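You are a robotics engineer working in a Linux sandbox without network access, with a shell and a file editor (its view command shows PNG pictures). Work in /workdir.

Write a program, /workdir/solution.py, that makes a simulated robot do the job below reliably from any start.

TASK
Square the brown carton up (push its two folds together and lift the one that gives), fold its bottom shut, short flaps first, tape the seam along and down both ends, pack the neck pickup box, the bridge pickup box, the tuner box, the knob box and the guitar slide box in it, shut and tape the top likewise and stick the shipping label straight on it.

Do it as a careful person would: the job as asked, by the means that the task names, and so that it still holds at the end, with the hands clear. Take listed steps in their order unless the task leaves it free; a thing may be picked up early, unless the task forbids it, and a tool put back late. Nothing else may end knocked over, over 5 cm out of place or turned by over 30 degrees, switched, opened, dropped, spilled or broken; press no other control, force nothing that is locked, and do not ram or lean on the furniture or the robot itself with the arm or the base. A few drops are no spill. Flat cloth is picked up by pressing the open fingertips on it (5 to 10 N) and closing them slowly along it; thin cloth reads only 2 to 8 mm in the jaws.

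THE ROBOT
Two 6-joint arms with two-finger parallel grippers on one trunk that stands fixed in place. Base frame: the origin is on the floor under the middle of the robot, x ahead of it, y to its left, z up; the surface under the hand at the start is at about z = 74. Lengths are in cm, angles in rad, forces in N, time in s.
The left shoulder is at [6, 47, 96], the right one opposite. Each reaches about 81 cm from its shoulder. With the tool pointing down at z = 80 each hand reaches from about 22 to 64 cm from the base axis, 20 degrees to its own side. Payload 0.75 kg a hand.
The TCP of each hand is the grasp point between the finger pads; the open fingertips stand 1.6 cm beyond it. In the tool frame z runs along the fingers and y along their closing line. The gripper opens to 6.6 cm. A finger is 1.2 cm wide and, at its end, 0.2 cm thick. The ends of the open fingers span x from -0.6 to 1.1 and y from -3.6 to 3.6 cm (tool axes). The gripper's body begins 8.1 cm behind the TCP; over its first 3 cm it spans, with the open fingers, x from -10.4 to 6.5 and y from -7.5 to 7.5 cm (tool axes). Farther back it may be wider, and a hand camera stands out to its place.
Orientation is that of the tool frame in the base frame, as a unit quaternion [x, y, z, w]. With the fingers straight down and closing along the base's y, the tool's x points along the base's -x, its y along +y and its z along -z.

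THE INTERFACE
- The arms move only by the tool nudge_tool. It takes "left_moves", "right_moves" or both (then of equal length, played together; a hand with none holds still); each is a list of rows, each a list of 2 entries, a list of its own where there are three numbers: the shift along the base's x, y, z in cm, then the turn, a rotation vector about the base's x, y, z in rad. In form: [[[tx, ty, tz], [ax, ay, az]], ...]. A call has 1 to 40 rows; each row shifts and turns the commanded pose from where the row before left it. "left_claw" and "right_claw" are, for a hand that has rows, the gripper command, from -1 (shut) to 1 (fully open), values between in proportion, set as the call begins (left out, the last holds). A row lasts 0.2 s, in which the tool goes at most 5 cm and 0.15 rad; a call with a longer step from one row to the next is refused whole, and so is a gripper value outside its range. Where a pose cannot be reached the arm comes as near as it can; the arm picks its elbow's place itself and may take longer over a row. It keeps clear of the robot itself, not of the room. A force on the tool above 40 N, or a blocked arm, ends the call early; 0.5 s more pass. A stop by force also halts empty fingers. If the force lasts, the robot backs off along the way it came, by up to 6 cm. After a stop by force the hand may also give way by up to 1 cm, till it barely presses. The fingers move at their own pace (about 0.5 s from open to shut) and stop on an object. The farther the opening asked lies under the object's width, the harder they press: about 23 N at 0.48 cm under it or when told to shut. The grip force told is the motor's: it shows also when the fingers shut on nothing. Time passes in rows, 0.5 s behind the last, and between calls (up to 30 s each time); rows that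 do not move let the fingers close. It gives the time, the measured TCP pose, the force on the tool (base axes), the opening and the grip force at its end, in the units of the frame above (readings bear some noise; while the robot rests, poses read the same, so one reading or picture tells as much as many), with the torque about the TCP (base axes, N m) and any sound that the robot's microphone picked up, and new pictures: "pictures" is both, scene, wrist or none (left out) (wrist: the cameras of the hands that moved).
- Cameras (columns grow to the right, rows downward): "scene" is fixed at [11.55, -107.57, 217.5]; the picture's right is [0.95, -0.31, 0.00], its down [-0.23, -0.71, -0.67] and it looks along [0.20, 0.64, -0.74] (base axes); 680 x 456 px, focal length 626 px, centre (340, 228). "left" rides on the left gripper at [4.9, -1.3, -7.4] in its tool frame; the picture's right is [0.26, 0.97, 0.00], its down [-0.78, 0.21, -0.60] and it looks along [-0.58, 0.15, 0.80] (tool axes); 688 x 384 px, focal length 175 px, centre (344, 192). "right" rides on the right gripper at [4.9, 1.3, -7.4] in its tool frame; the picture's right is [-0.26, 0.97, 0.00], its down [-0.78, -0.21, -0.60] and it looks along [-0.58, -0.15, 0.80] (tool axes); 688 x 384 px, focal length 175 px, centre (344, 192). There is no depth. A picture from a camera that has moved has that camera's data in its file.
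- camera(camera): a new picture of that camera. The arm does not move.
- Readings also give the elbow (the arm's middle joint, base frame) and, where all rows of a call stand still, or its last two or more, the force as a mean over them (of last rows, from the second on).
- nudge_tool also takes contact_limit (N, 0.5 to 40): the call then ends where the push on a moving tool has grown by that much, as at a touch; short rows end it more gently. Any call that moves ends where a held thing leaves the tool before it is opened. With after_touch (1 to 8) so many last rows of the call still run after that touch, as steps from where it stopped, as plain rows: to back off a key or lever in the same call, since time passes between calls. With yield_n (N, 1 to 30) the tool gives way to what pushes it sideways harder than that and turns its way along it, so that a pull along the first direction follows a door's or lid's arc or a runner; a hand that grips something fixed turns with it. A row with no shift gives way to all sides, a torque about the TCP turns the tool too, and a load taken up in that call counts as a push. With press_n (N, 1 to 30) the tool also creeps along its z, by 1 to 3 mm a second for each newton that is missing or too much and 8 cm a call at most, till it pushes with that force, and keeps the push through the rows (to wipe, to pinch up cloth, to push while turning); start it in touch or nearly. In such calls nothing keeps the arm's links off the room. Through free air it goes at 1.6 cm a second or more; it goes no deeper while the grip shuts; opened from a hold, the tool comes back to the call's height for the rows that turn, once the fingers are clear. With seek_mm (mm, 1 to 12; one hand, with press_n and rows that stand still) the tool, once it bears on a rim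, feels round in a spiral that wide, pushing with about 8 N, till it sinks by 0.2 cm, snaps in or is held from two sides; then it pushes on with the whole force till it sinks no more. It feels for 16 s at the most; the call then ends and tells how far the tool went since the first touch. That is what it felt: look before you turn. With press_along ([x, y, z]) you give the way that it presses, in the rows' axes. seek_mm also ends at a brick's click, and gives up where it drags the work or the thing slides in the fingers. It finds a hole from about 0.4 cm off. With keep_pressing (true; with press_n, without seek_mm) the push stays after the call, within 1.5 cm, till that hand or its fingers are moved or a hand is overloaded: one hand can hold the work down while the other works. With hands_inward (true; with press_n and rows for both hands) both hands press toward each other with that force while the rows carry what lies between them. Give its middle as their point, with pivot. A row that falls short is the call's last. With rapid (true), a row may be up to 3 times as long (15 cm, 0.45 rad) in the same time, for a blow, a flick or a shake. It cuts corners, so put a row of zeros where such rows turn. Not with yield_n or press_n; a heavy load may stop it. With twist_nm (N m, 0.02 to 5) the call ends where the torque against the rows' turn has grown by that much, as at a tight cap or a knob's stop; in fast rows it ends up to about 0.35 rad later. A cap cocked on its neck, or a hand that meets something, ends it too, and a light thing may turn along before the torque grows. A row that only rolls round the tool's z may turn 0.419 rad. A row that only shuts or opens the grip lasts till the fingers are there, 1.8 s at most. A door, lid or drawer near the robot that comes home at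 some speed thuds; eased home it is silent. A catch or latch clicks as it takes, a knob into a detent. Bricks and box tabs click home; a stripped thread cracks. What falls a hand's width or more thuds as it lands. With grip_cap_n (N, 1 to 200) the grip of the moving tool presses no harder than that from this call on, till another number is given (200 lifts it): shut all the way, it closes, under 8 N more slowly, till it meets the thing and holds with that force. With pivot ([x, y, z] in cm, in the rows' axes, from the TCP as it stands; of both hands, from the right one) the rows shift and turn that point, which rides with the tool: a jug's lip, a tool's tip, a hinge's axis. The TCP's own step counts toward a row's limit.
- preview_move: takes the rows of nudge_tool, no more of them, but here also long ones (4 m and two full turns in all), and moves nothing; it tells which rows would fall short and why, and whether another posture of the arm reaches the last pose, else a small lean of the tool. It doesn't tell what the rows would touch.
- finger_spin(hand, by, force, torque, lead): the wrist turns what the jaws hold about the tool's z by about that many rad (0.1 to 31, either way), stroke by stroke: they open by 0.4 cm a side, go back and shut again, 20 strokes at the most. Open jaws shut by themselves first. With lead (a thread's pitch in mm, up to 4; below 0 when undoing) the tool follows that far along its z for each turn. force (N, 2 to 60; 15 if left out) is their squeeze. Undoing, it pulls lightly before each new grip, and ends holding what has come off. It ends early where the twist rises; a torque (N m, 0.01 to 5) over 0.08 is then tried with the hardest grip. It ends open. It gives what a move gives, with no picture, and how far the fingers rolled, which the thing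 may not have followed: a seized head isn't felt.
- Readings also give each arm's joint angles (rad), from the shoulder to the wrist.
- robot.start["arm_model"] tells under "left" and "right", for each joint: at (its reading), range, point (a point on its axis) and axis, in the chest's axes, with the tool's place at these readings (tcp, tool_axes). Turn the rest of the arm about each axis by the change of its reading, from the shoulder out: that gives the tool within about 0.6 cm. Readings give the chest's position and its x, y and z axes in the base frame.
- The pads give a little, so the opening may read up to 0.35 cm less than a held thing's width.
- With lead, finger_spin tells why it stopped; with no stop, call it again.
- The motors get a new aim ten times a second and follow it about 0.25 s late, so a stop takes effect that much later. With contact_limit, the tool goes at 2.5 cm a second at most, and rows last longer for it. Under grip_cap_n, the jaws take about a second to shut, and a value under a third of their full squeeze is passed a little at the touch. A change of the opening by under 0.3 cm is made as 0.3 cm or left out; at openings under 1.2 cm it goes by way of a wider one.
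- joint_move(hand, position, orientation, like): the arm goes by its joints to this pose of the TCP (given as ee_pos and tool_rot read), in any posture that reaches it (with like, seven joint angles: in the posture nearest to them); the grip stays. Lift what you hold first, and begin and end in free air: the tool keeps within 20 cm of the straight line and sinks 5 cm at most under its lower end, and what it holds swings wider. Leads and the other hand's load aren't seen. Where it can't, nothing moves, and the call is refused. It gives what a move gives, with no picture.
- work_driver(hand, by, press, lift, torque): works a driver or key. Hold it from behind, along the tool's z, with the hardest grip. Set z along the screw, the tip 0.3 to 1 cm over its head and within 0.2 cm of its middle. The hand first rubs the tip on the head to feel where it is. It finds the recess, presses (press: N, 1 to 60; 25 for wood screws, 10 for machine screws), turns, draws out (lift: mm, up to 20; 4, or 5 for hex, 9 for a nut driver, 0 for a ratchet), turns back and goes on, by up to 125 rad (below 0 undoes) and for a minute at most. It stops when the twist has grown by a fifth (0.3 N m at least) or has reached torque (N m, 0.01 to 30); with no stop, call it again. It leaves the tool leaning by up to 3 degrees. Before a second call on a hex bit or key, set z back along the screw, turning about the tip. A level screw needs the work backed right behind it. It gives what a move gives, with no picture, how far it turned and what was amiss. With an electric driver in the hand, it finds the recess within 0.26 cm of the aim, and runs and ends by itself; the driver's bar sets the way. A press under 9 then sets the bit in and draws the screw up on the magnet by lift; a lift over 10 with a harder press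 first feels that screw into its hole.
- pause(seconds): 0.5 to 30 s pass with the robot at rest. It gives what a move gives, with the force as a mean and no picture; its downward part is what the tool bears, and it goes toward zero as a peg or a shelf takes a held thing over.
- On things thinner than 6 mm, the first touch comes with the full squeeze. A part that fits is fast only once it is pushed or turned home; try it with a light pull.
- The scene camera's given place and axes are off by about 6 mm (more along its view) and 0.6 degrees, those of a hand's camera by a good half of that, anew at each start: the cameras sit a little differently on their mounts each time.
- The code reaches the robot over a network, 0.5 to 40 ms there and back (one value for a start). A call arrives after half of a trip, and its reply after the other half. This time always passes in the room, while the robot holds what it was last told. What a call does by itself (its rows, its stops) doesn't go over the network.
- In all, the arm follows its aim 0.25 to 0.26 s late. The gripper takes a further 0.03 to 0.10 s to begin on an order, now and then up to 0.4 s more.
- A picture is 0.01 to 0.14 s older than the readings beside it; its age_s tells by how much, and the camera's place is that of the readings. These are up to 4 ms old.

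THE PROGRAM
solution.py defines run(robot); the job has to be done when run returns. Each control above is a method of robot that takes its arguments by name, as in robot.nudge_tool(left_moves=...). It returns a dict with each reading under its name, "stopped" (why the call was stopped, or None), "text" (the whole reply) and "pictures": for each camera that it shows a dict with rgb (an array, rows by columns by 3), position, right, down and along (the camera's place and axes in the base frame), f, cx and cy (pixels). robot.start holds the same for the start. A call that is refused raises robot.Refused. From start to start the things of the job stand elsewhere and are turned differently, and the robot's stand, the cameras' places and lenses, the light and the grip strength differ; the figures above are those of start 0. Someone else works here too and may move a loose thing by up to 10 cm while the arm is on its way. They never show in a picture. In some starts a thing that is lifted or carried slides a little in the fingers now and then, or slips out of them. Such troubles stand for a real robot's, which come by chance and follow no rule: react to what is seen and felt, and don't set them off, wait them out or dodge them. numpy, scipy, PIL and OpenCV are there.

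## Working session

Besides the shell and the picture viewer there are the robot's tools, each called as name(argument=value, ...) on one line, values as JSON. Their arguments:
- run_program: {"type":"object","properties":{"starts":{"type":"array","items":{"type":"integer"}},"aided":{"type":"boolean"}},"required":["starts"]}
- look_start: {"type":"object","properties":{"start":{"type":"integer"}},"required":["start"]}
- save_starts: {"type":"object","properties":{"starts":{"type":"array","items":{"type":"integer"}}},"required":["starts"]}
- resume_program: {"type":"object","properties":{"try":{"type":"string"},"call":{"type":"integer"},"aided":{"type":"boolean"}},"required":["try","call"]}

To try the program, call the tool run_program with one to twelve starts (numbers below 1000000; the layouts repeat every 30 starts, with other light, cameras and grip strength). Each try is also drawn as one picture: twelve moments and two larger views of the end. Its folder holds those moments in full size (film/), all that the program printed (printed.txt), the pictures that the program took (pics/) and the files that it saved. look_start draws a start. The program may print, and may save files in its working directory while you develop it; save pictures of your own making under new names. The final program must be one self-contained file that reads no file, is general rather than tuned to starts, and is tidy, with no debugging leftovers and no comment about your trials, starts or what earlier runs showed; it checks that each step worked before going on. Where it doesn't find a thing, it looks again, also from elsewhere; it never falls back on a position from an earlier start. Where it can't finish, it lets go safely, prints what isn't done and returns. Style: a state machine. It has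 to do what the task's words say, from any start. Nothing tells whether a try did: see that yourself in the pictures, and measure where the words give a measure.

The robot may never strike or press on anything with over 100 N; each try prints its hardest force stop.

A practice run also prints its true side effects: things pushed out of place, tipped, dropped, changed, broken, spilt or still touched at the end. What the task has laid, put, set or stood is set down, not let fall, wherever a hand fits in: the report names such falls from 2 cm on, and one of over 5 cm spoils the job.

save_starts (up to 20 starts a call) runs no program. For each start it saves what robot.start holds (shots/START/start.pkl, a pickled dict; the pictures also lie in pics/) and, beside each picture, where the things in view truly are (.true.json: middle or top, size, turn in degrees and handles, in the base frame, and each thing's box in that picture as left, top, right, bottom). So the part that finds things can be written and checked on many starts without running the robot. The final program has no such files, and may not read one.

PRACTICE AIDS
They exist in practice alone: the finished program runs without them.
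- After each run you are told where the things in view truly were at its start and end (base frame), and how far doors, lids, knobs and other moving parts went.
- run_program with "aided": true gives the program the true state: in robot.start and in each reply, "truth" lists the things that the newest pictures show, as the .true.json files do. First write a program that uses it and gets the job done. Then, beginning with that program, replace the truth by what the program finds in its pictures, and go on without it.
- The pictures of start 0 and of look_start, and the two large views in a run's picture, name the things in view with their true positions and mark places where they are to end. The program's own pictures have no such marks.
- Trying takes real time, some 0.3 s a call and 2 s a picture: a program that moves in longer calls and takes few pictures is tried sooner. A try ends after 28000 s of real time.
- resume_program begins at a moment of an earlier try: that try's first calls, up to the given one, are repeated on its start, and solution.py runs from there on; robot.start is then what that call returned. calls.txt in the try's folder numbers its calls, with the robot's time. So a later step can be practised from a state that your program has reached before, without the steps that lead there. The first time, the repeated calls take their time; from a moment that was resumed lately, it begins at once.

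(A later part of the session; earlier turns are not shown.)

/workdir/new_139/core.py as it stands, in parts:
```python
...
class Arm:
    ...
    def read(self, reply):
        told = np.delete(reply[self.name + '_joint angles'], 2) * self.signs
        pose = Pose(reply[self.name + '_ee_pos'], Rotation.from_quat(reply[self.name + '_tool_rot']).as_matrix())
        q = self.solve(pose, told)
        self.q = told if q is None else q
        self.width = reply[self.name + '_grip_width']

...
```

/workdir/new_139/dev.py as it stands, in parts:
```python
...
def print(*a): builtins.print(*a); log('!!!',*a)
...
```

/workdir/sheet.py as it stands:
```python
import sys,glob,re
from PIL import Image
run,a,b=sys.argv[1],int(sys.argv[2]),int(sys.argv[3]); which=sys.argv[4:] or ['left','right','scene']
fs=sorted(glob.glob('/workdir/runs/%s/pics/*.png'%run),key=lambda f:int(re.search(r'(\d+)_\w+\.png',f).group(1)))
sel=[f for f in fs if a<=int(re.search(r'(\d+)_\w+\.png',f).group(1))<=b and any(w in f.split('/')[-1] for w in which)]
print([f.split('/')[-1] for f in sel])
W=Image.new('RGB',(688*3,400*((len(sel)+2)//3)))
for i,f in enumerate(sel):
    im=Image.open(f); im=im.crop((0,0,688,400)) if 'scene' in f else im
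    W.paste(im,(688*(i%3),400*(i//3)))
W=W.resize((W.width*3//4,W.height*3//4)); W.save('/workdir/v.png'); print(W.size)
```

View /workdir/runs/139_start117/film.png

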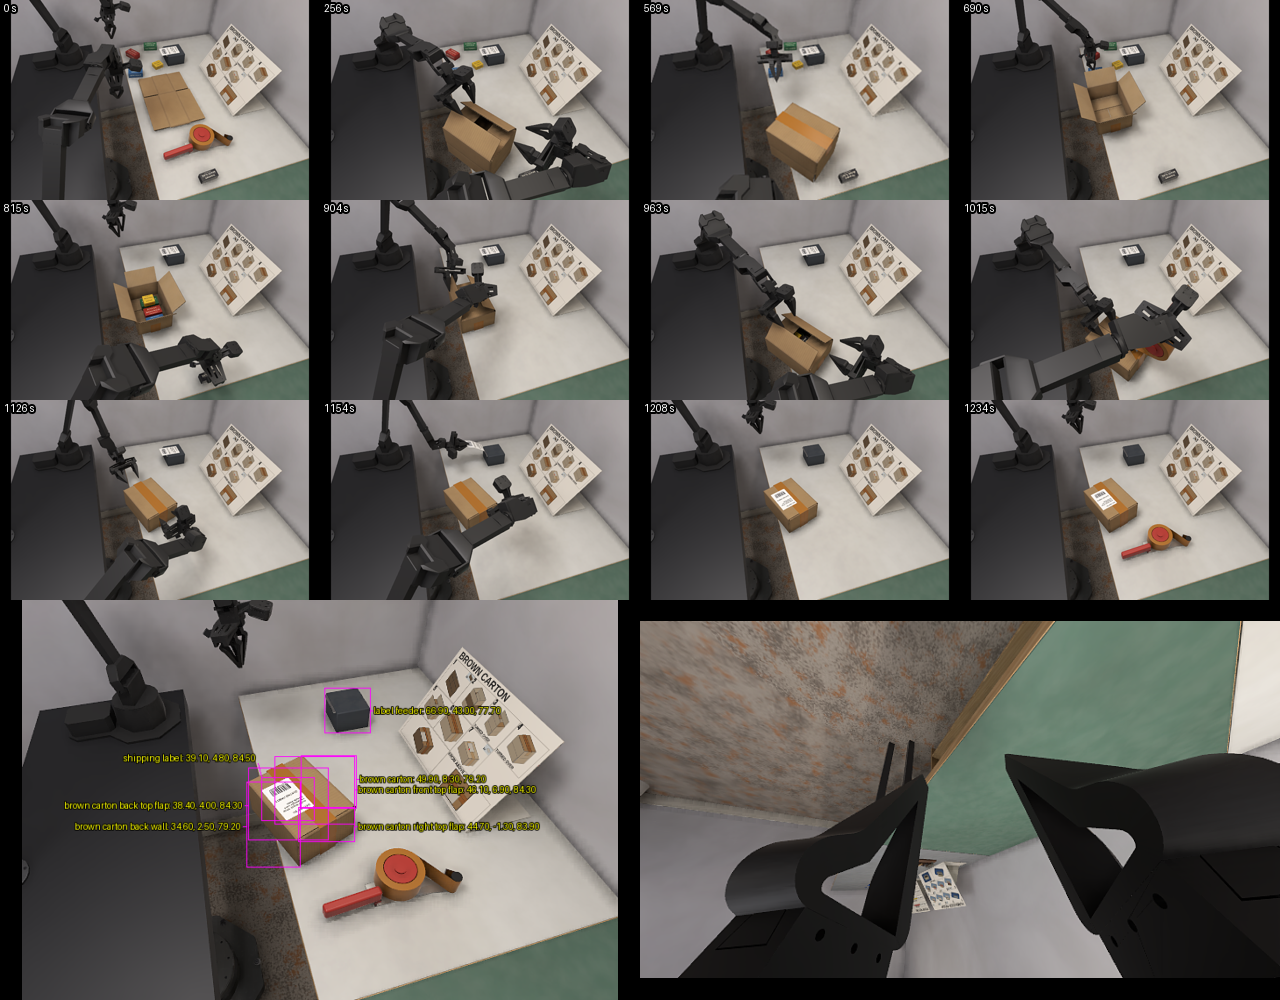

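```bash
cd /workdir && cat new/tape.py; grep -v -E "camera$|nudge_tool$" runs/139_start117/calls.txt | cut -c1-200 | head -40; cat runs/139_start117/printed.txt
```

```text
# ---------------------------------------------------------------- taping

STATION = level_pose(40.5, -17.5, 38)
ROLLER = vec(14, -5, 0)


def upright_gun(y, z, lean):
    """The gun with its roller over the seam, its handle leaning `lean` degrees towards +y."""
    return place((0, y, z), Rx(-lean) @ np.array([[0, 0, -1], [0, -1, 0], [-1, 0, 0.]]), ROLLER)


class Taping(Carrying):
    taped = False

    def hold_shut(self):
        """Holds both long flaps down with the open left hand."""
        span = lambda z: self.carton.frame @ place((0, 5, z), tool(-90, 38))
        self.swing('left', span(14) + self.carton.frame.R[:, 1] * 10, 1, left_claw=1)
        self.move(left=span(12))
        self.see_carton('scene', 'left')
        self.reach(left=span(11))
        self.move(left=span(5.3), step=.7, free=False)
        self.press('left', 14, keep=True, rows=6)
        self.see_carton('scene', 'left', flaps=(90, 90, 90, 90), loaded=['left'])

    def sight_roller(self):
        """Finds how the gun lies in the hand and the carton under it."""
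        carton, held, pivot = self.carton, self.right.pose @ self.grasp.inv(), self.grasp.p
        gun = lambda f: held @ amended(Pose(), f[:6], pivot)
        shape = lambda f: np.vstack([posed(self.gun.faces, gun(f)), carton.shape(f[6:])])
        spread = np.r_[.5, .3, .4, 2, 4, 2, carton.spread(.6, (0, 0, 2, 2))]
        fit = self.best_fit(shape, [np.r_[np.zeros(6), carton.figures()]], spread, self.look(loaded=HANDS))
        if not fit:
            raise Failed('the tape gun is not to be seen in the hand')
        self.learn(fit)
        carton.adopt(fit.figures[6:])
        self.grasp = gun(fit.figures).inv() @ self.right.pose

    def run_tape(self):
        """Rolls the tape up one end, along the seam and down the other end."""
        at = lambda *where: self.carton.frame @ upright_gun(*where) @ self.grasp
        height = lambda: self.carton.frame.local((self.right.pose @ self.grasp.inv())(ROLLER))[2]
        go = lambda *steps, **how: self.move(right=[at(*step) for step in steps], holding=True, **how)

        def roll(where, force=5, along=-UP, step=.3, wait=0):
            self.rub('right', at(*where), force, along, holding=True, step=step, wait=wait)

        def on_wall(side, start, end, lean):
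            along = -side * self.carton.frame.R[:, 1]
            for force in 6, 8, 10:
                self.reach(right=at(side * 13.5, start, lean), step=.6, tries=3 * (side < 0), holding=True)
                self.press('right', force, along, rows=16)
                roll((side * 12.6, end, lean), force - .5, along)
                if re.search(r'heard:.*\brip', self.reply['text']):
                    return
                go((side * 14.3, end, lean), (side * 14.3, start, lean), step=.7)
            raise Failed('no tape comes off the roll')
        self.move(right=self.right.goal + UP * 15, holding=True)
        self.swing('right', at(-18, 9, -45), 1, holding=True)
        self.load = 'right', self.stow_gun
        self.sight_roller()
        self.reach(right=at(-15.5, .3, -52), holding=True)
        self.sight_roller()
        on_wall(-1, .3, 4, -52)
        go((-13, 6.8, -48), (-11.8, 7.6, -35), (-9.5, 7.4, -12), step=.5, turn=.05)
        self.sight_roller()
        go((-9.3, 7, -10), step=.5)
        self.press('right', 5, rows=8)
        roll((-2.5, 6.4, -2))
        self.make_way()
        roll((8.5, 6.4, 13))
        top = height()
        for y in np.arange(10, 14.1, .6):
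            roll((y, height(), 15), step=.2, wait=2)
            if height() < top - .4:
                break
        go((13.2, 6.6, 24), (13.9, 6.2, 42), (14, 5.4, 67), step=.5, turn=.05)
        on_wall(1, 5, .7, 67)
        self.taped = True
        go((14.8, 1.2, 56), step=.6)

    def make_way(self):
        """Moves the left hand off the seam, to hold the carton by the far flap."""
        box, span = self.carton.frame, self.left.goal
        hold = lambda: self.carton.frame @ place((4.9, 7.5, 5.3), tool(-140, 54))
        self.move(left=[span + UP * 2, span + box.R @ vec(3, 4, 3), hold() + box.R @ vec(1, 1, 2.5)], left_claw=-1)
        self.sight_roller()
        self.reach(left=hold() + UP * 1.2)
        self.press('left', 14, keep=True)

    def stow_gun(self):
        """Lifts the gun, which cuts the tape, takes it back over the carton and lays it down."""
        aloft = lambda y: self.carton.frame @ upright_gun(y, 10.6, np.interp(y, (-18, 5, 16), (-45, 0, 34))) @ self.grasp
        y = np.clip(1.2 * self.carton.frame.local((self.right.pose @ self.grasp.inv())(ROLLER))[1], -18, 16)
        self.move(right=aloft(y), step=1, holding=True)
        self.move(right=[aloft(min(y, 5)), aloft(-18)], holding=True)
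        self.move(left=[self.left.goal + UP * 4, self.left.goal + vec(-4, 14, 6)])
        self.swing('right', PARK @ self.grasp + UP * 22, 1, holding=True)
        self.load = 'right', lambda: self.lay_gun(PARK)
        self.lay_gun(PARK)

    def tape_seam(self):
        self.hold_shut()
        self.rest('right')
        self.take_gun([Pose((-4.7, -1.78, -.5), tool(0, 38, 180))], PARK)
        self.run_tape()
        self.stow_gun()

    def tape_cover(self):
        """The shares of the seam and of the upper part of either end wall on which tape shows."""
        self.travel(100, **{h: self.carton.frame @ from_end(h, 20, 6, 15) for h in HANDS}, left_claw=1, right_claw=1)
        box = self.see_carton(flaps=(90, 90, 90, 90))
        self.move(**{h: box @ from_end(h, 20, 16, 15) for h in HANDS})
        stretches = [(np.linspace((0, -10.3, 5.3), (0, 10.3, 5.3), 20), UP)]
        stretches += [(np.linspace((0, s * 11.3, 4.4), (0, s * 11.3, 2.2), 6), vec(0, s, 0)) for s in (1, -1)]
        shares = []
        for line, normal in stretches:
            seen, taped = np.zeros((2, len(line)), bool)
            for view in self.views:
                if unit(box.local(view.frame().p) - line.mean(0)) @ normal > .25:
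                    warmth = view.shades(box(line + np.outer((-.6, .6, -5.5, 5.5), (1, 0, 0))[:, None])) @ (1, 0, -1)
                    card = warmth[2:][np.isfinite(warmth[2:])]
                    lead = warmth[:2].min(0) - (np.median(card) if len(card) else np.nan)
                    seen, taped = seen | np.isfinite(lead), taped | (lead > .12)
            shares.append(taped.sum() / max(seen.sum(), 1))
        return shares
152 228.2 s joint_move
170 253.7 s joint_move
335 586.0 s joint_move
359 631.5 s joint_move
546 936.3 s joint_move
564 959.9 s joint_move
642 1107.3 s joint_move
701 1200.3 s joint_move
tape_bottom: no tape comes off the roll
turn_over: stopped in row 9 (left hand): the force on the tool passed its limit at 40 N (the readings are from after the stop); the commanded pose is now the measured one
```

```bash
cd /workdir && sed -n 170,362p runs/139_start117/calls.txt | awk '{printf "%s:%s%s ", $1,$2,substr($4,1,1)}'; echo; ls runs/139_start117/pics | grep scene.png | tr '\n' ' '
```

```text
170:253.7j 171:254.6n 172:256.1n 173:256.2c 174:256.2c 175:257.1n 176:258.0n 177:260.4n 178:262.1n 179:262.1c 180:262.1c 181:268.6n 182:268.7c 183:268.7c 184:275.3n 185:275.3c 186:275.3c 187:277.6n 188:278.4n 189:280.3n 190:282.0n 191:283.7n 192:289.1n 193:289.1c 194:289.1c 195:289.2c 196:291.2n 197:291.9n 198:291.9c 199:291.9c 200:292.0c 201:293.6n 202:294.3n 203:298.0n 204:300.9n 205:309.5n 206:310.6n 207:310.6c 208:310.7c 209:310.7c 210:312.8n 211:314.9n 212:321.9n 213:325.0n 214:325.0c 215:325.1c 216:325.1c 217:326.3n 218:327.0n 219:327.8n 220:328.5n 221:331.4n 222:340.0n 223:343.5n 224:346.6n 225:348.2n 226:349.5n 227:358.0n 228:359.0n 229:359.9n 230:363.6n 231:366.6n 232:369.5n 233:370.6n 234:374.3n 235:378.1n 236:381.2n 237:382.7n 238:386.5n 239:391.0n 240:394.7n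 241:399.1n 242:404.0n 243:406.1n 244:411.7n 245:414.0n 246:417.7n 247:419.3n 248:420.4n 249:422.1n 250:423.7n 251:424.5n 252:425.2n 253:429.3n 254:435.5n 255:435.5c 256:435.5c 257:435.6c 258:439.7n 259:441.3n 260:441.3c 261:441.4c 262:442.5n 263:443.2n 264:445.4n 265:447.1n 266:447.1c 267:447.1c 268:449.4n 269:449.5c 270:449.5c 271:456.1n 272:456.1c 273:456.1c 274:458.4n 275:459.1n 276:459.8n 277:460.6n 278:462.5n 279:464.2n 280:465.9n 281:471.1n 282:471.1c 283:471.1c 284:471.1c 285:473.2n 286:474.0n 287:474.7n 288:474.7c 289:474.7c 290:474.8c 291:476.6n 292:477.3n 293:481.0n 294:484.0n 295:492.5n 296:493.6n 297:493.6c 298:493.7c 299:493.7c 300:496.0n 301:498.1n 302:505.2n 303:508.4n 304:508.4c 305:508.4c 306:508.4c 307:509.7n 308:510.4n 309:513.4n 310:521.9n 311:525.4n 312:528.6n 313:529.9n 314:531.0n 315:539.6n 316:540.7n 317:541.6n 318:545.4n 319:548.1n 320:549.6n 321:553.3n 322:558.7n 323:560.8n 324:566.4n 325:568.9n 326:572.6n 327:574.1n 328:575.5n 329:580.2n 330:580.2c 331:580.3c 332:580.3c 333:582.1n 334:584.2n 335:586.0j 336:587.8n 337:594.3n 338:595.5n 339:595.5c 340:595.5c 341:595.5c 342:596.5n 343:597.2n 344:599.2n 345:600.9n 346:605.7n 347:614.2n 348:616.6n 349:616.6c 350:616.6c 351:616.6c 352:618.4n 353:620.6n 354:622.1n 355:623.6n 356:624.4n 357:626.9n 358:629.8n 359:631.5j 360:633.5n 361:635.6n 362:641.4n 
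000_scene.png 005_scene.png 007_scene.png 009_scene.png 013_scene.png 025_scene.png 028_scene.png 033_scene.png 050_scene.png 053_scene.png 077_scene.png 083_scene.png 089_scene.png 094_scene.png 098_scene.png 113_scene.png 116_scene.png 119_scene.png 124_scene.png 130_scene.png 142_scene.png 150_scene.png 159_scene.png 167_scene.png 170_scene.png 178_scene.png 188_scene.png 194_scene.png 200_scene.png 203_scene.png 206_scene.png 216_scene.png 221_scene.png 231_scene.png 238_scene.png 284_scene.png 287_scene.png 293_scene.png 296_scene.png 299_scene.png 311_scene.png 317_scene.png 326_scene.png 333_scene.png 361_scene.png 370_scene.png 380_scene.png 395_scene.png 400_scene.png 408_scene.png 415_scene.png 419_scene.png 422_scene.png 428_scene.png 438_scene.png 441_scene.png 447_scene.png 458_scene.png 461_scene.png 467_scene.png 477_scene.png 480_scene.png 486_scene.png 498_scene.png 501_scene.png 507_scene.png 518_scene.png 526_scene.png 531_scene.png 537_scene.png 548_scene.png 555_scene.png 563_scene.png 570_scene.png 573_scene.png 581_scene.png 590_scene.png 596_scene.png 603_scene.png 606_scene.png 609_scene.png 618_scene.png 623_scene.png 631_scene.png 638_scene.png 666_scene.png 670_scene.png 678_scene.png 687_scene.png 690_scene.png 694_scene.png 703_scene.png 710_scene.png 729_scene.png 734_scene.png 737_scene.png 747_scene.png 
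```

```bash
cd /workdir && python3 sheet.py 139_start117 393 422
```

```text
['393_left.png', '394_right.png', '395_scene.png', '398_left.png', '399_right.png', '400_scene.png', '406_left.png', '407_right.png', '408_scene.png', '413_left.png', '414_right.png', '415_scene.png', '419_scene.png', '420_left.png', '422_scene.png']
(1548, 1500)
```

View /workdir/v.png

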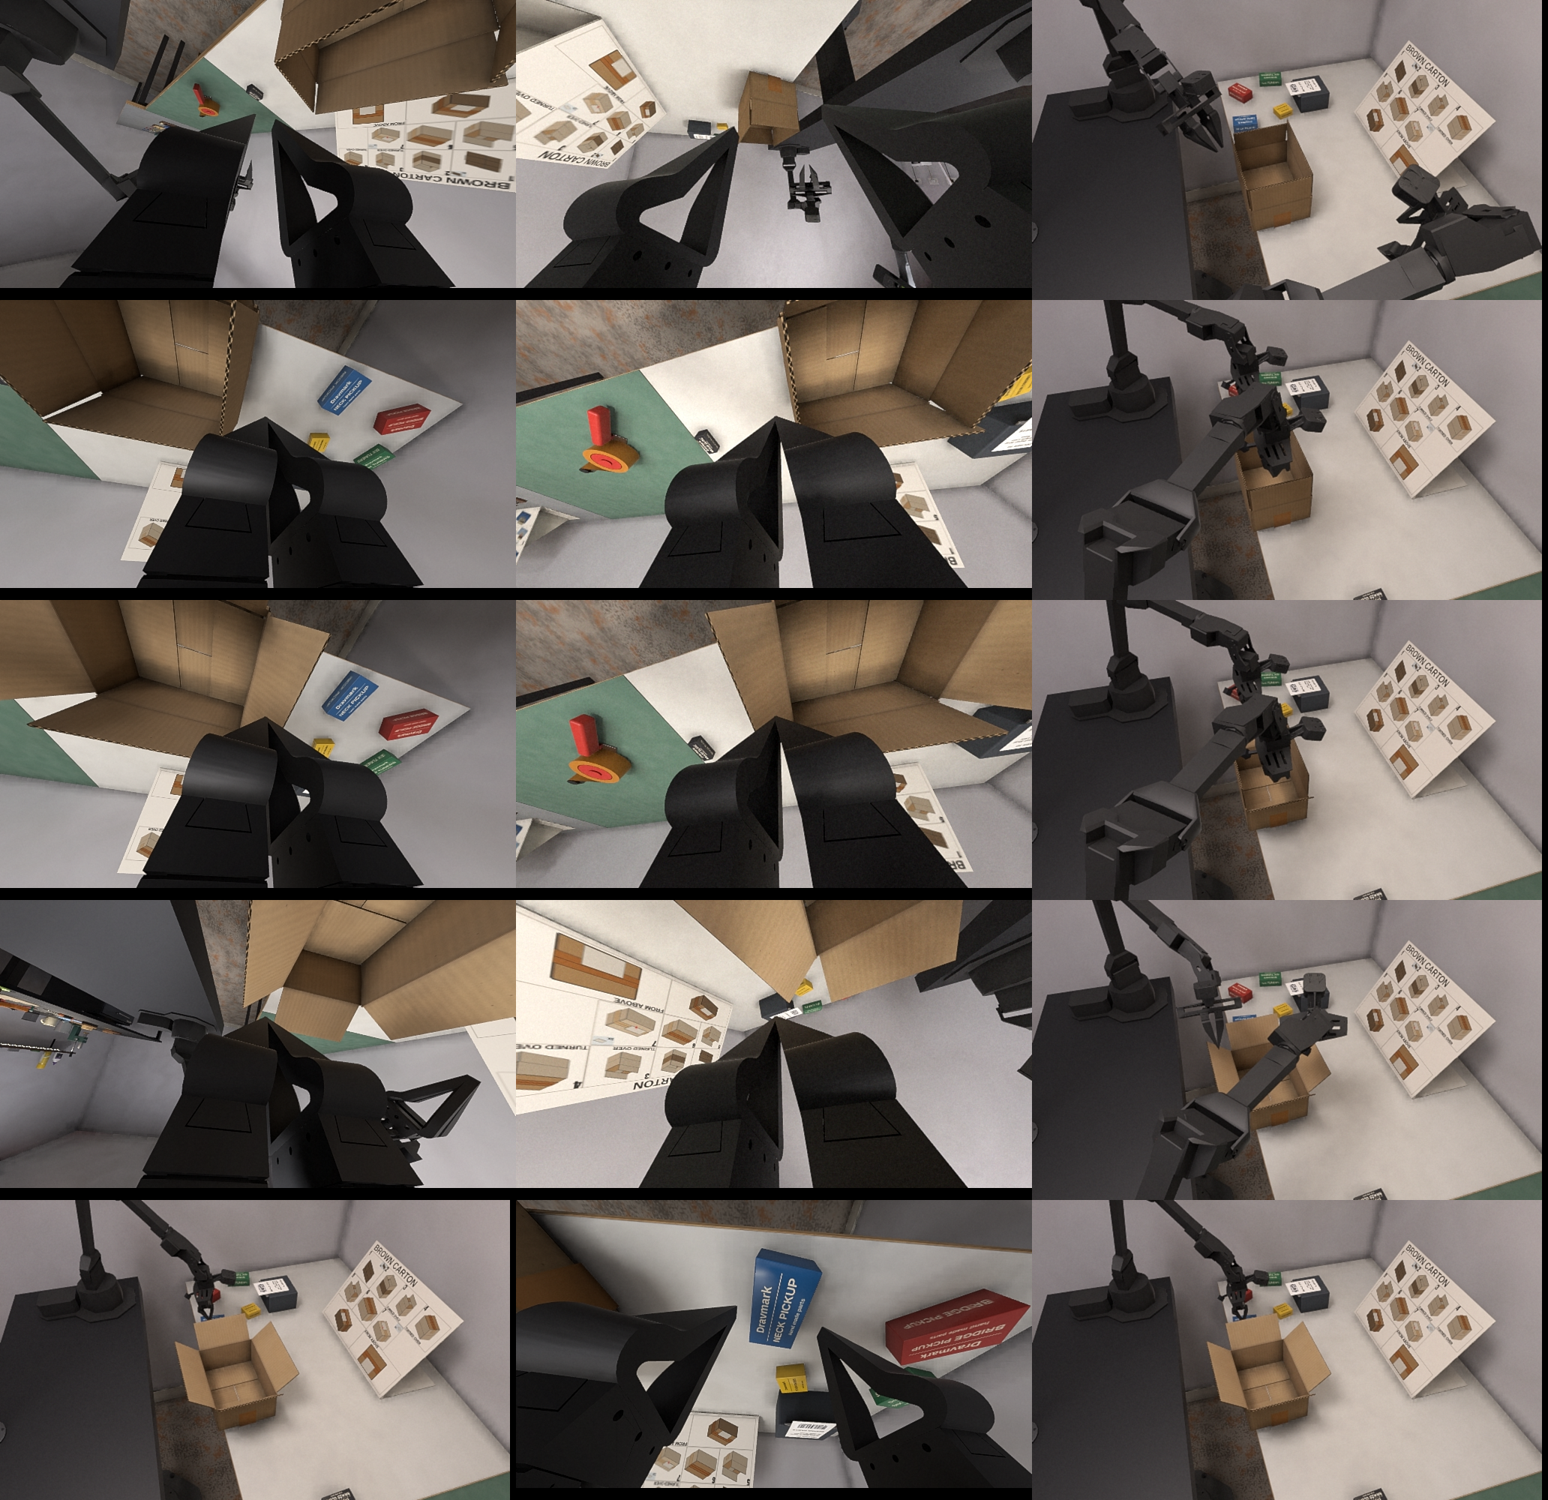

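```bash
cd /workdir && python3 sheet.py 139_start117 359 381; for f in runs/139_start117/pics/37[89]_*.json; do cat $f; echo; done; python3 - <<'E'
import re
L=open('/workdir/runs/139_start117/calls.txt').read().splitlines()
print(len(L))
E
```

```text
['359_left.png', '360_right.png', '361_scene.png', '368_left.png', '369_right.png', '370_scene.png', '378_left.png', '379_right.png', '380_scene.png']
(1548, 900)
{"position": [41.85, 21.79, 92.06], "right": [0.9623, 0.1663, -0.2152], "down": [0.1554, 0.3131, 0.937], "along": [0.2232, -0.9351, 0.2754], "f": 175.4, "cx": 344.0, "cy": 192.0, "age_s": 0.038}
{"position": [42.3, -21.74, 91.72], "right": [-0.9038, -0.0085, 0.4279], "down": [0.4068, -0.3277, 0.8527], "along": [0.1329, 0.9448, 0.2996], "f": 175.4, "cx": 344.0, "cy": 192.0, "age_s": 0.019}
719
```

View /workdir/v.png

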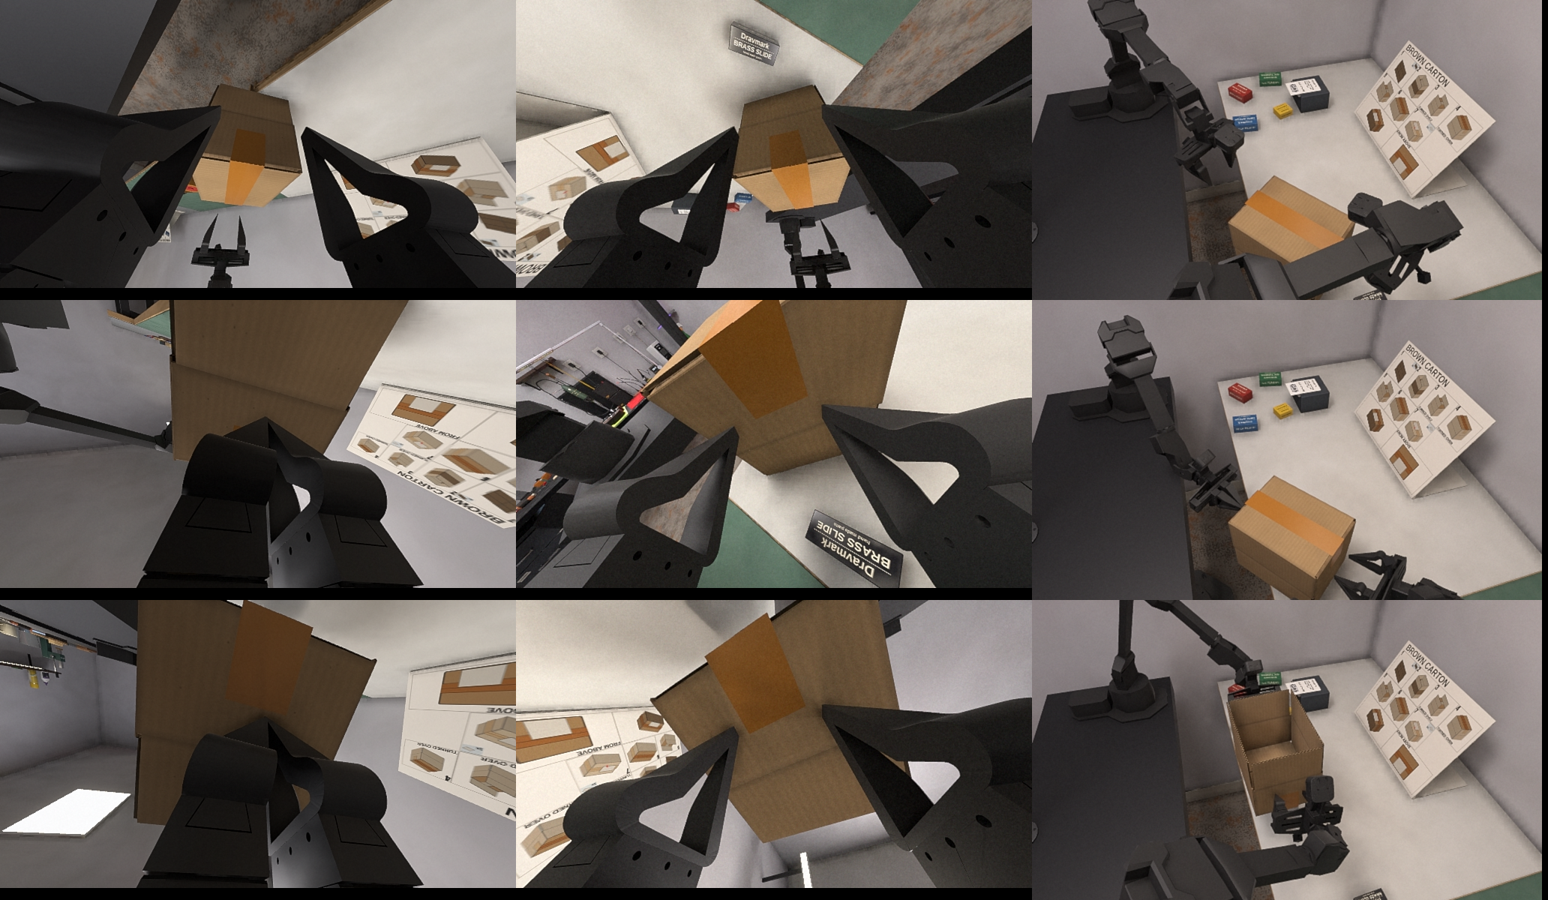

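```bash
cd /workdir; ls -d runs/13[0-8]* runs/12[1-9]*; cat new/dev.py; for r in $(ls -d runs/13[0-8]*); do echo == $r; grep -n "flip" $r/trace.txt | tail -8 | cut -c1-230; done 2>/dev/null | tail -70
```

```text
runs/121_start106
runs/121_start107
runs/121_start110
runs/122_start110
runs/123_start110
runs/124_start110
runs/125_start110
runs/126_start110
runs/127_start68
runs/128_start76
runs/129_start110
runs/130_start68
runs/131_start110
runs/132_start68
runs/133_start76
runs/134_start76
runs/135_start110
runs/136_start110
runs/137_start110
runs/138_start110

# ======== dev harness: logs only
import builtins,pickle,traceback,time,base64,zlib,sys
DEVLINE=sys._getframe().f_lineno
MOCK=globals().get('MOCK',False); STOP=globals().get('STOP','done'); RESUME=globals().get('RESUME')
np.set_printoptions(precision=1,suppress=True,linewidth=200,legacy='1.25')
_LOG=open('log.txt','w'); _TR=open('trace.txt','w'); REC=[]; LESSONS=[]; STATES={}; TRUTH={}; FRESH={}
def log(*a): builtins.print(*a,file=_LOG); _LOG.flush(); trace(*a)
def trace(*a): builtins.print(*a,file=_TR); _TR.flush()
def print(*a): builtins.print(*a); log('!!!',*a)
def caller(n=2):
    fs=[f for f in traceback.extract_stack() if 'solution' in f.filename and f.lineno<DEVLINE and f.name not in SKIP]
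    return '>'.join(f'{f.name}:{f.lineno}' for f in fs[-n:])
SKIP={'work','run','nudge','move','reach','travel','swing','sweep','grip','press','rub','feel','clamp','look','<lambda>','best_fit','learn','pick_out','spot','see_carton','see_tube','<listcomp>'}
PARTS={'front bottom flap':((0,-5.05,-8.15),(-1,0,0)),'front top flap':((0,5.05,-8.15),(1,0,0)),'back bottom flap':((0,-5.05,8.15),(1,0,0)),'back top flap':((0,5.05,8.15),(-1,0,0)),
 'right bottom flap':((11.15,-4.7,0),(0,0,-1)),'right top flap':((11.15,4.7,0),(0,0,1)),'left bottom flap':((-11.15,-4.7,0),(0,0,1)),'left top flap':((-11.15,4.7,0),(0,0,-1)),
 'right wall':((11.15,0,0),(0,-1,0)),'left wall':((-11.15,0,0),(0,-1,0)),'back wall':((0,0,8.15),(0,-1,0))}
def true_box(T):
    wl=[T['brown carton '+n]['now'] if n!='back wall' else 180-T['brown carton '+n]['now'] for n in ('right wall','left wall','back wall') if 'brown carton '+n in T]
    if not wl: return None
    th=wl[0]; s,c=np.sin(np.radians(th)),np.cos(np.radians(th)); M=np.array([[1,0,c],[0,1,0],[0,0,s]]); A=[];B=[];a=[];bb=[]
    for n,(p,ax) in PARTS.items():
        t=T.get('brown carton '+n)
        if t: A.append(M@p+(0,0,.15*c*(1 if n.split()[0] in('left','back') else -1)));B.append(t['centre' if 'wall' in n else 'pivot']);a.append(M@ax);bb.append(t['axis'])
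    if len(A)<3: return None
    A,B,a,bb=(np.array(x,float) for x in (A,B,a,bb))
    R=Rotation.align_vectors(np.vstack([B-B.mean(0),bb*8]),np.vstack([A-A.mean(0),a*8]))[0].as_matrix(); K=Pose(B.mean(0)-R@A.mean(0),R)
    v=R[:,1]; end='top' if v[2]>0 else 'bottom'; names=('left','right','back','front') if end=='top' else ('left','right','front','back')
    fl=' '.join('%.0f'%T[k]['now'] if (k:='brown carton %s %s flap'%(n,end)) in T else '?' for n in names)
    tilt=np.degrees(np.arccos(min(1,np.abs(R[2]).max())))
    return K,th,'%s y%.1f t%.0f w%.0f [%s]'%(K.p,wrap(heading(R[:,0])+90,180),tilt,th,fl)
class Spy:
    def __init__(s,robot): s.r=robot; s.start=robot.start; s.Refused=robot.Refused; s.n=0; s.pic=2; s.job=None; s.note(robot.start)
    def note(s,o):
        for t in o.get('truth') or []: TRUTH[t['name']]=FRESH[t['name']]=t
    def __getattr__(s,name):
        def call(**k):
            s.n+=1
            if name!='camera': FRESH.clear()
            o=getattr(s.r,name)(**k); s.note(o)
            if not MOCK: REC.append((name,{a:b for a,b in o.items() if a not in('pictures','arm_model')},{c:{a:b for a,b in p.items() if a!='rgb'} for c,p in (o.get('pictures') or {}).items()} if name=='camera' else None,caller()))
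            if name=='camera': s.pic+=1; return o
            extra=[l for l in o.get('text','').split('\n') if l and not l.startswith(('left_','right_','time_s','chest','left joints','right joints','truth','stopped','picture','stops so'))]
            if o.get('stopped'): log('STOP',s.n,caller(),o['stopped'][:110])
            if extra: log('  TXT',s.n,caller(1),str(extra)[:200])
            b=s.job
            if b:
                b.take(o); F=b.carton.frame if b.carton else Pose(); hs=[h for h in HANDS if h+'_moves' in k or k.get('hand')==h]; tb=true_box(FRESH)
                trace(s.n,'%.0f'%o['time_s'],caller(),'P%d'%k['press_n'] if 'press_n' in k else '',*['%s%s>%s F%s w%.1f'%(h[0],F.local(b.arm[h].pose(TIP)),b.arm[h].goal(TIP)-b.arm[h].pose(TIP),np.round(o[h+'_wrist_force']).astype(int),b.arm[h].width) for h in hs],tb[2] if tb else '')
            return o
        return call
_bf=Eyes.best_fit
def best_fit(b,shape,guesses,spread,views,bar=.3):
    t0=time.process_time(); fits=[Fit(shape,g,spread,views,b.errors,bar) for g in guesses]; own=getattr(shape,'__self__',None)
    _F=globals()['Fit']; it=iter(fits); globals()['Fit']=lambda *a,**k:next(it)
    try: fit=_bf(b,shape,guesses,spread,views,bar)
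    finally: globals()['Fit']=_F
    f=fit or max(fits,key=lambda f:f.merit,default=None); head='%s #%d p%d %s'%(caller(1),b.robot.n,b.robot.pic,''.join(v.camera[0] for v in views))
    if not f: log('see',head,'no guess'); return fit
    x=f.figures; tb=true_box(FRESH); head+=' %sq%.2f/%d m%.0f z%.0f'%('' if fit else 'REJECT ',f.quality,f.count,f.merit,f.z@f.z)
    if isinstance(own,Thing) and own is not b.flat:
        t=FRESH.get('red tape gun' if own is b.gun else own.name)
        log('see',head,own.name[:6],x[:3],*([x[3:]] if own.tumbled else []),'d%s %.0f t%.0f z%.1f'%(x[:2]-t['centre'][:2],wrap(x[2]-t['yaw'],180),t['tilt'],t['centre'][2]-TABLE-own.height) if t else '')
    elif len(x)==3:
        t=FRESH.get('shipping label'); F=b.carton.frame; log('see',head,'label',x,*([F.local(t['centre']),wrap(t['yaw']-F.yaw,180)] if t else []))
    elif len(x)==5: log('see',head,'lag',x,tb and tb[2])
    elif len(x)<5:
        P=tb and tb[0](-8.15*np.cos(np.radians(tb[1])),0,-8.15*np.sin(np.radians(tb[1])))
        log('see',head,'tube',x,'d%s %.1f true w%.0f z%.1f'%(x[:2]-P[:2],wrap(x[2]-heading(tb[0].R[:,0])),tb[1],P[2]-TABLE) if tb else '')
    else:
        c=x[-14:]; log('see',head,*(['gun',x[:6]] if len(x)>14 else []),'box',c[:3],'w%.0f'%c[4]+(' TILT %.0f'%c[13] if c[13] else ''),c[5:9].round().astype(int),*(['d%s %.1f'%(c[:2]-tb[0].p[:2],wrap(c[2]-heading(tb[0].R[:,0])-90,180)),'| true',tb[2][tb[2].index(' t')+1:],'z%.1f'%(tb[0].p[2]-c[3])] if tb else []))
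    if globals().get('ONFIT'): ONFIT(b,f,head)
    return fit
Eyes.best_fit=best_fit
_learn=Errors.learn
class Site:
    def __init__(s,site,unrest): s.site,s.unrest=site,unrest
def learn(e,views,H,g): LESSONS.append(([(v.site,v.unrest) for v in views],H,g)); _learn(e,views,H,g)
Errors.learn=learn
def plain(x): return {k:((v.p,v.R) if isinstance(v,Pose) else v) for k,v in x.items()}
def snapshot(b):
    P=lambda p:p and (p.p,p.R)
    return dict(state=b.state,lessons=len(LESSONS),tints=dict(b.tints),poses=[P(t.pose) for t in [b.flat,b.gun,b.label]+b.items],home=P(b.gun_home),wall=b.left.wall,
      carton=b.carton and (P(b.carton.frame),b.carton.upper.copy(),b.carton.lower.copy()),arms={h:(a.aim,a.sent,a.side) for h,a in b.arm.items()},call=b.robot.n)
def restore(b,S,L):
    P=lambda p:p and Pose(*p)
    for sites,H,g in L: b.errors.learn([Site(*x) for x in sites],H,g)
    b.state,b.tints,b.gun_home=S['state'],S['tints'],P(S['home']); b.robot.n=S['call']; b.left.wall=S.get('wall',62); b.flat.angle=90. if S['state']=='stand_carton' else 2.
    for t,p in zip([b.flat,b.gun,b.label]+b.items,S['poses']): t.pose=P(p)
    if S['carton']: b.carton=Carton(P(S['carton'][0]),*S['carton'][1:])
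    for h,x in S['arms'].items(): b.arm[h].aim,b.arm[h].sent,b.arm[h].side=x
_tc=Job.tape_cover
def tape_cover(b):
    r=[1] if MOCK else _tc(b); log('tape cover',b.robot.n,np.array(r)*100); return r
Job.tape_cover=tape_cover
_sw=Job.see_wall
def see_wall(b): _sw(b); log('wall',b.left.wall)
Job.see_wall=see_wall
class Halt(BaseException): pass
def staged(name):
    inner=getattr(Job,name)
    def state(b):
        if b.state!=name: return inner(b)
        STATES[b.robot.n]=snapshot(b); log('=====',name,'call',b.robot.n,'t',b.reply['time_s'],'cpu %.0f'%time.process_time())
        if name==STOP: raise Halt
        try: return inner(b)
        except Failed as e:
            if not MOCK and not globals().get('REPLAY'):
                for c in CAMERAS: b.robot.camera(camera=c)
                tb=true_box(FRESH); log('   at failure p%d'%b.robot.pic,tb and tb[2],[f'{f.name}:{f.lineno}' for f in traceback.extract_tb(e.__traceback__)][1:])
            elif globals().get('REPLAY'):
                for c in CAMERAS: b.robot.camera(camera=c)
            if sum(b.failures.values())>=globals().get('GIVEUP',4): log('!!! giving up:',e); raise Halt
            raise
    setattr(Job,name,state)
for _n in Job.STATES[:-1]: staged(_n)
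def run(robot):
    spy=Spy(robot); b=Job(spy); spy.job=b
    if RESUME: restore(b,*pickle.loads(zlib.decompress(base64.b64decode(RESUME))))
    if globals().get('SETUP'): SETUP(b)
    try: b.work()
    except Halt: pass
    except Exception: log('CRASH',traceback.format_exc()); builtins.print('CRASH',traceback.format_exc()[-400:])
    finally:
        log('END',b.state,b.reply['time_s'],'cpu %.0f'%time.process_time(),dict(b.failures)); builtins.print('END',b.state,dict(b.failures))
        if not MOCK and not globals().get('REPLAY'): pickle.dump(dict(rec=REC,lessons=LESSONS,states=STATES,start={k:v for k,v in robot.start.items()},resume=RESUME),open('data.pkl','wb'))
== runs/130_start68
== runs/131_start110
== runs/132_start68
== runs/133_start76
== runs/134_start76
== runs/135_start110
51:   flip:1657 lag 57 yaw -1.8 roll -5.9 | L [-2.5 11.7  2.4] R [  1.6 -11.2  -0.4] [ -4.8 -11.1   0.9]
53:117 507 turn_over:2058>flip:1660  l[17.4 23.   5.4]>[-1.8 -1.9  0.6] F[10  8 -5] w0.0 r[4.5 3.9 5.4]>[-1.7  2.1  0.6] F[ 8 -8 -6] w6.6 [44.6 -0.4 92.4] y-3.3 t31 w90 [0 -0 ? ?]
54:   flip:1660 lag 31 yaw -3.3 roll -1.5 | L [-3.7 11.6  0.4] R [  1.2 -11.3   0.9] [ -5.1 -11.3  -1.2]
55:118 510 turn_over:2058>flip:1661  l[17.5 23.1 -5.3]>[-1.8 -2.   0.4] F[-5 13  5] w0.0 r[ 4.3  4.1 -5. ]>[-1.5  2.1  0.2] F[ -6 -15   7] w6.6 [44.6 -0.4 82.5] y-4.1 t29 w90 [0 -0 ? ?]
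56:   flip:1661 lag 29 yaw -4.1 roll -0.1 | L [-3.8 11.7 -0.7] R [  1.2 -11.3   0.4] [ -5.2 -11.4  -1.3]
57:119 511 turn_over:2058>flip:1664  l[ 0.7 11.5  0. ]>[-1.9 -2.   0.5] F[-6 14  4] w0.0 r[  0.7 -11.6   0.3]>[-1.4  2.1  0.2] F[ -6 -15   5] w6.6 [44.3 -0.3 81.2] y-4.3 t16 w90 [0 -0 ? ?]
58:   flip:1664 lag 16 yaw -4.3 roll -0.0 | L [-3.5 11.7 -1.9] R [  1.5 -11.3  -1. ] [ -4.9 -11.4  -2.4]
59:   at failure p11 [44.3 -0.3 81.2] y-4.3 t16 w90 [0 -0 ? ?] ['turn_over:2058', 'flip:1666']
== runs/136_start110
56:   at failure p8 [41.2  0.2 82.7] y-1.3 t32 w90 [0 -0 ? ?] ['turn_over:2058', 'flip:2267']
== runs/137_start110
50:   at failure p8 [43.4  0.2 83.7] y2.6 t38 w90 [0 -0 ? ?] ['turn_over:2058', 'flip:2269']
== runs/138_start110
116:156 564 turn_over:2058>flip:1660  l[ 0.8 10.9 10.3]>[-1.8 -2.2  0.8] F[ 9  8 -5] w0.0 r[  0.3 -12.1  10.6]>[-2.4  2.8  0.4] F[10 -9 -5] w6.6 [44.8 -0.4 91. ] y4.1 t4 w90 [0 0 0 ?]
117:   flip:1660 lag 0 yaw 4.1 roll -3.5 | L [-1.3 11.6  2.4] R [  0.9 -11.3   0.8] [ -5.6 -11.3   1.7]
118:157 567 turn_over:2058>flip:1661  l[ 0.8 11.  -0.5]>[-1.8 -2.3  0.7] F[-8 15  4] w0.0 r[  0.1 -12.   -0. ]>[-2.2  2.7  0.2] F[ -5 -16   4] w6.6 [44.7 -0.3 80.4] y4.1 t3 w90 [0 0 0 ?]
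119:   flip:1661 lag 0 yaw 4.1 roll -3.3 | L [-1.3 11.6  2.1] R [  0.8 -11.4   0.7] [ -5.7 -11.4   1.7]
120:158 569 turn_over:2058>flip:1664  l[ 1.5 11.3  0.2]>[-1.7 -2.3  0.6] F[-7 15  6] w0.0 r[  2.2 -11.7   1.2]>[-2.3  2.7 -0.5] F[ -7 -18  11] w6.6 [44.9 -0.1 79.2] y3.6 t0 w90 [0 0 ? ?]
121:   flip:1664 lag 0 yaw 3.6 roll 0.0 | L [-1.6 11.6  0.2] R [  0.8 -11.4   0.7] [ -5.7 -11.4   1.6]
122:159 571 flip:1667>open_out:1618  l[-0.1 13.   1.2]>[-0.1 -0.1  0.1] F[ 5 -3 -9] w0.0 r[ -0.1 -13.1   1.4]>[-0.   0.3 -0.2] F[ 6  3 -8] w6.6 [43.2 -0.1 79.3] y3.3 t0 w90 [0 0 0 ?]
125:163 573 flip:1667>open_out:1620  l[-0.  15.3 14.7]>[0.  0.  0.3] F[ 7 -3 -5] w0.0 r[  0.2 -15.3  14.8]>[-0.2  0.   0.2] F[ 1  0 -6] w6.6 [43.2 -0.1 79.3] y3.3 t0 w90 [0 0 0 1]
```

```bash
cd /workdir && python3 sheet.py 139_start117 229 287
```

```text
['229_left.png', '230_right.png', '231_scene.png', '236_left.png', '237_right.png', '238_scene.png', '282_left.png', '283_right.png', '284_scene.png', '287_scene.png']
(1548, 1200)
```

View /workdir/v.png

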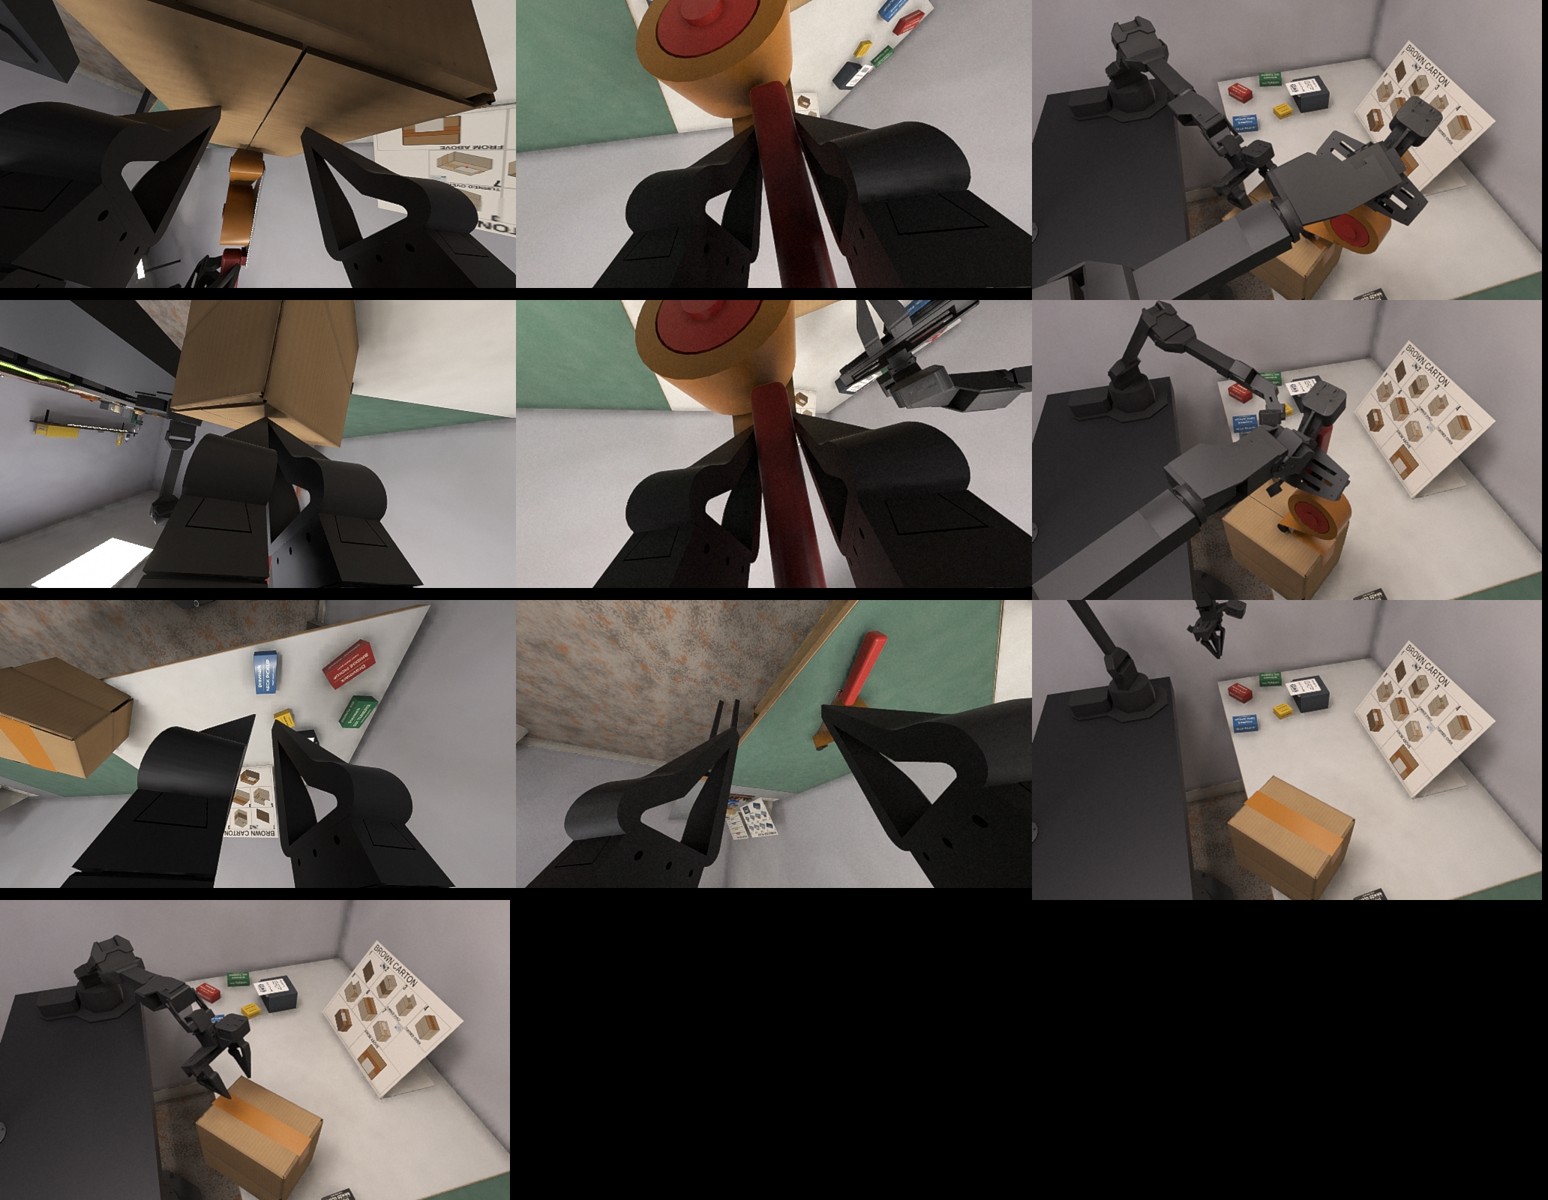

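```bash
cd /workdir && python3 - <<'E'
from PIL import Image
P='/workdir/runs/139_start117/pics/'
import glob
print(sorted(glob.glob(P+'2[89]*png')+glob.glob(P+'3[0-3]*png')))
W=Image.new('RGB',(1500,1000))
W.paste(Image.open(P+'284_scene.png').crop((240,210,460,420)).resize((500,477),Image.LANCZOS),(0,0))
W.paste(Image.open(P+'282_left.png').crop((0,40,250,280)).resize((500,480),Image.LANCZOS),(500,0))
for i,f in enumerate(['288_left.png','294_left.png','309_left.png']):
    try: W.paste(Image.open(P+f).resize((500,279)),(500*i,500))
    except Exception as e: print(e)
W.save('v.png')
E
```

```text
['/workdir/runs/139_start117/pics/282_left.png', '/workdir/runs/139_start117/pics/283_right.png', '/workdir/runs/139_start117/pics/284_scene.png', '/workdir/runs/139_start117/pics/287_scene.png', '/workdir/runs/139_start117/pics/288_left.png', '/workdir/runs/139_start117/pics/293_scene.png', '/workdir/runs/139_start117/pics/294_left.png', '/workdir/runs/139_start117/pics/296_scene.png', '/workdir/runs/139_start117/pics/297_right.png', '/workdir/runs/139_start117/pics/299_scene.png', '/workdir/runs/139_start117/pics/300_right.png', '/workdir/runs/139_start117/pics/309_left.png', '/workdir/runs/139_start117/pics/310_right.png', '/workdir/runs/139_start117/pics/311_scene.png', '/workdir/runs/139_start117/pics/315_left.png', '/workdir/runs/139_start117/pics/316_right.png', '/workdir/runs/139_start117/pics/317_scene.png', '/workdir/runs/139_start117/pics/324_left.png', '/workdir/runs/139_start117/pics/325_right.png', '/workdir/runs/139_start117/pics/326_scene.png', '/workdir/runs/139_start117/pics/331_left.png', '/workdir/runs/139_start117/pics/332_right.png', '/workdir/runs/139_start117/pics/333_scene.png']
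```

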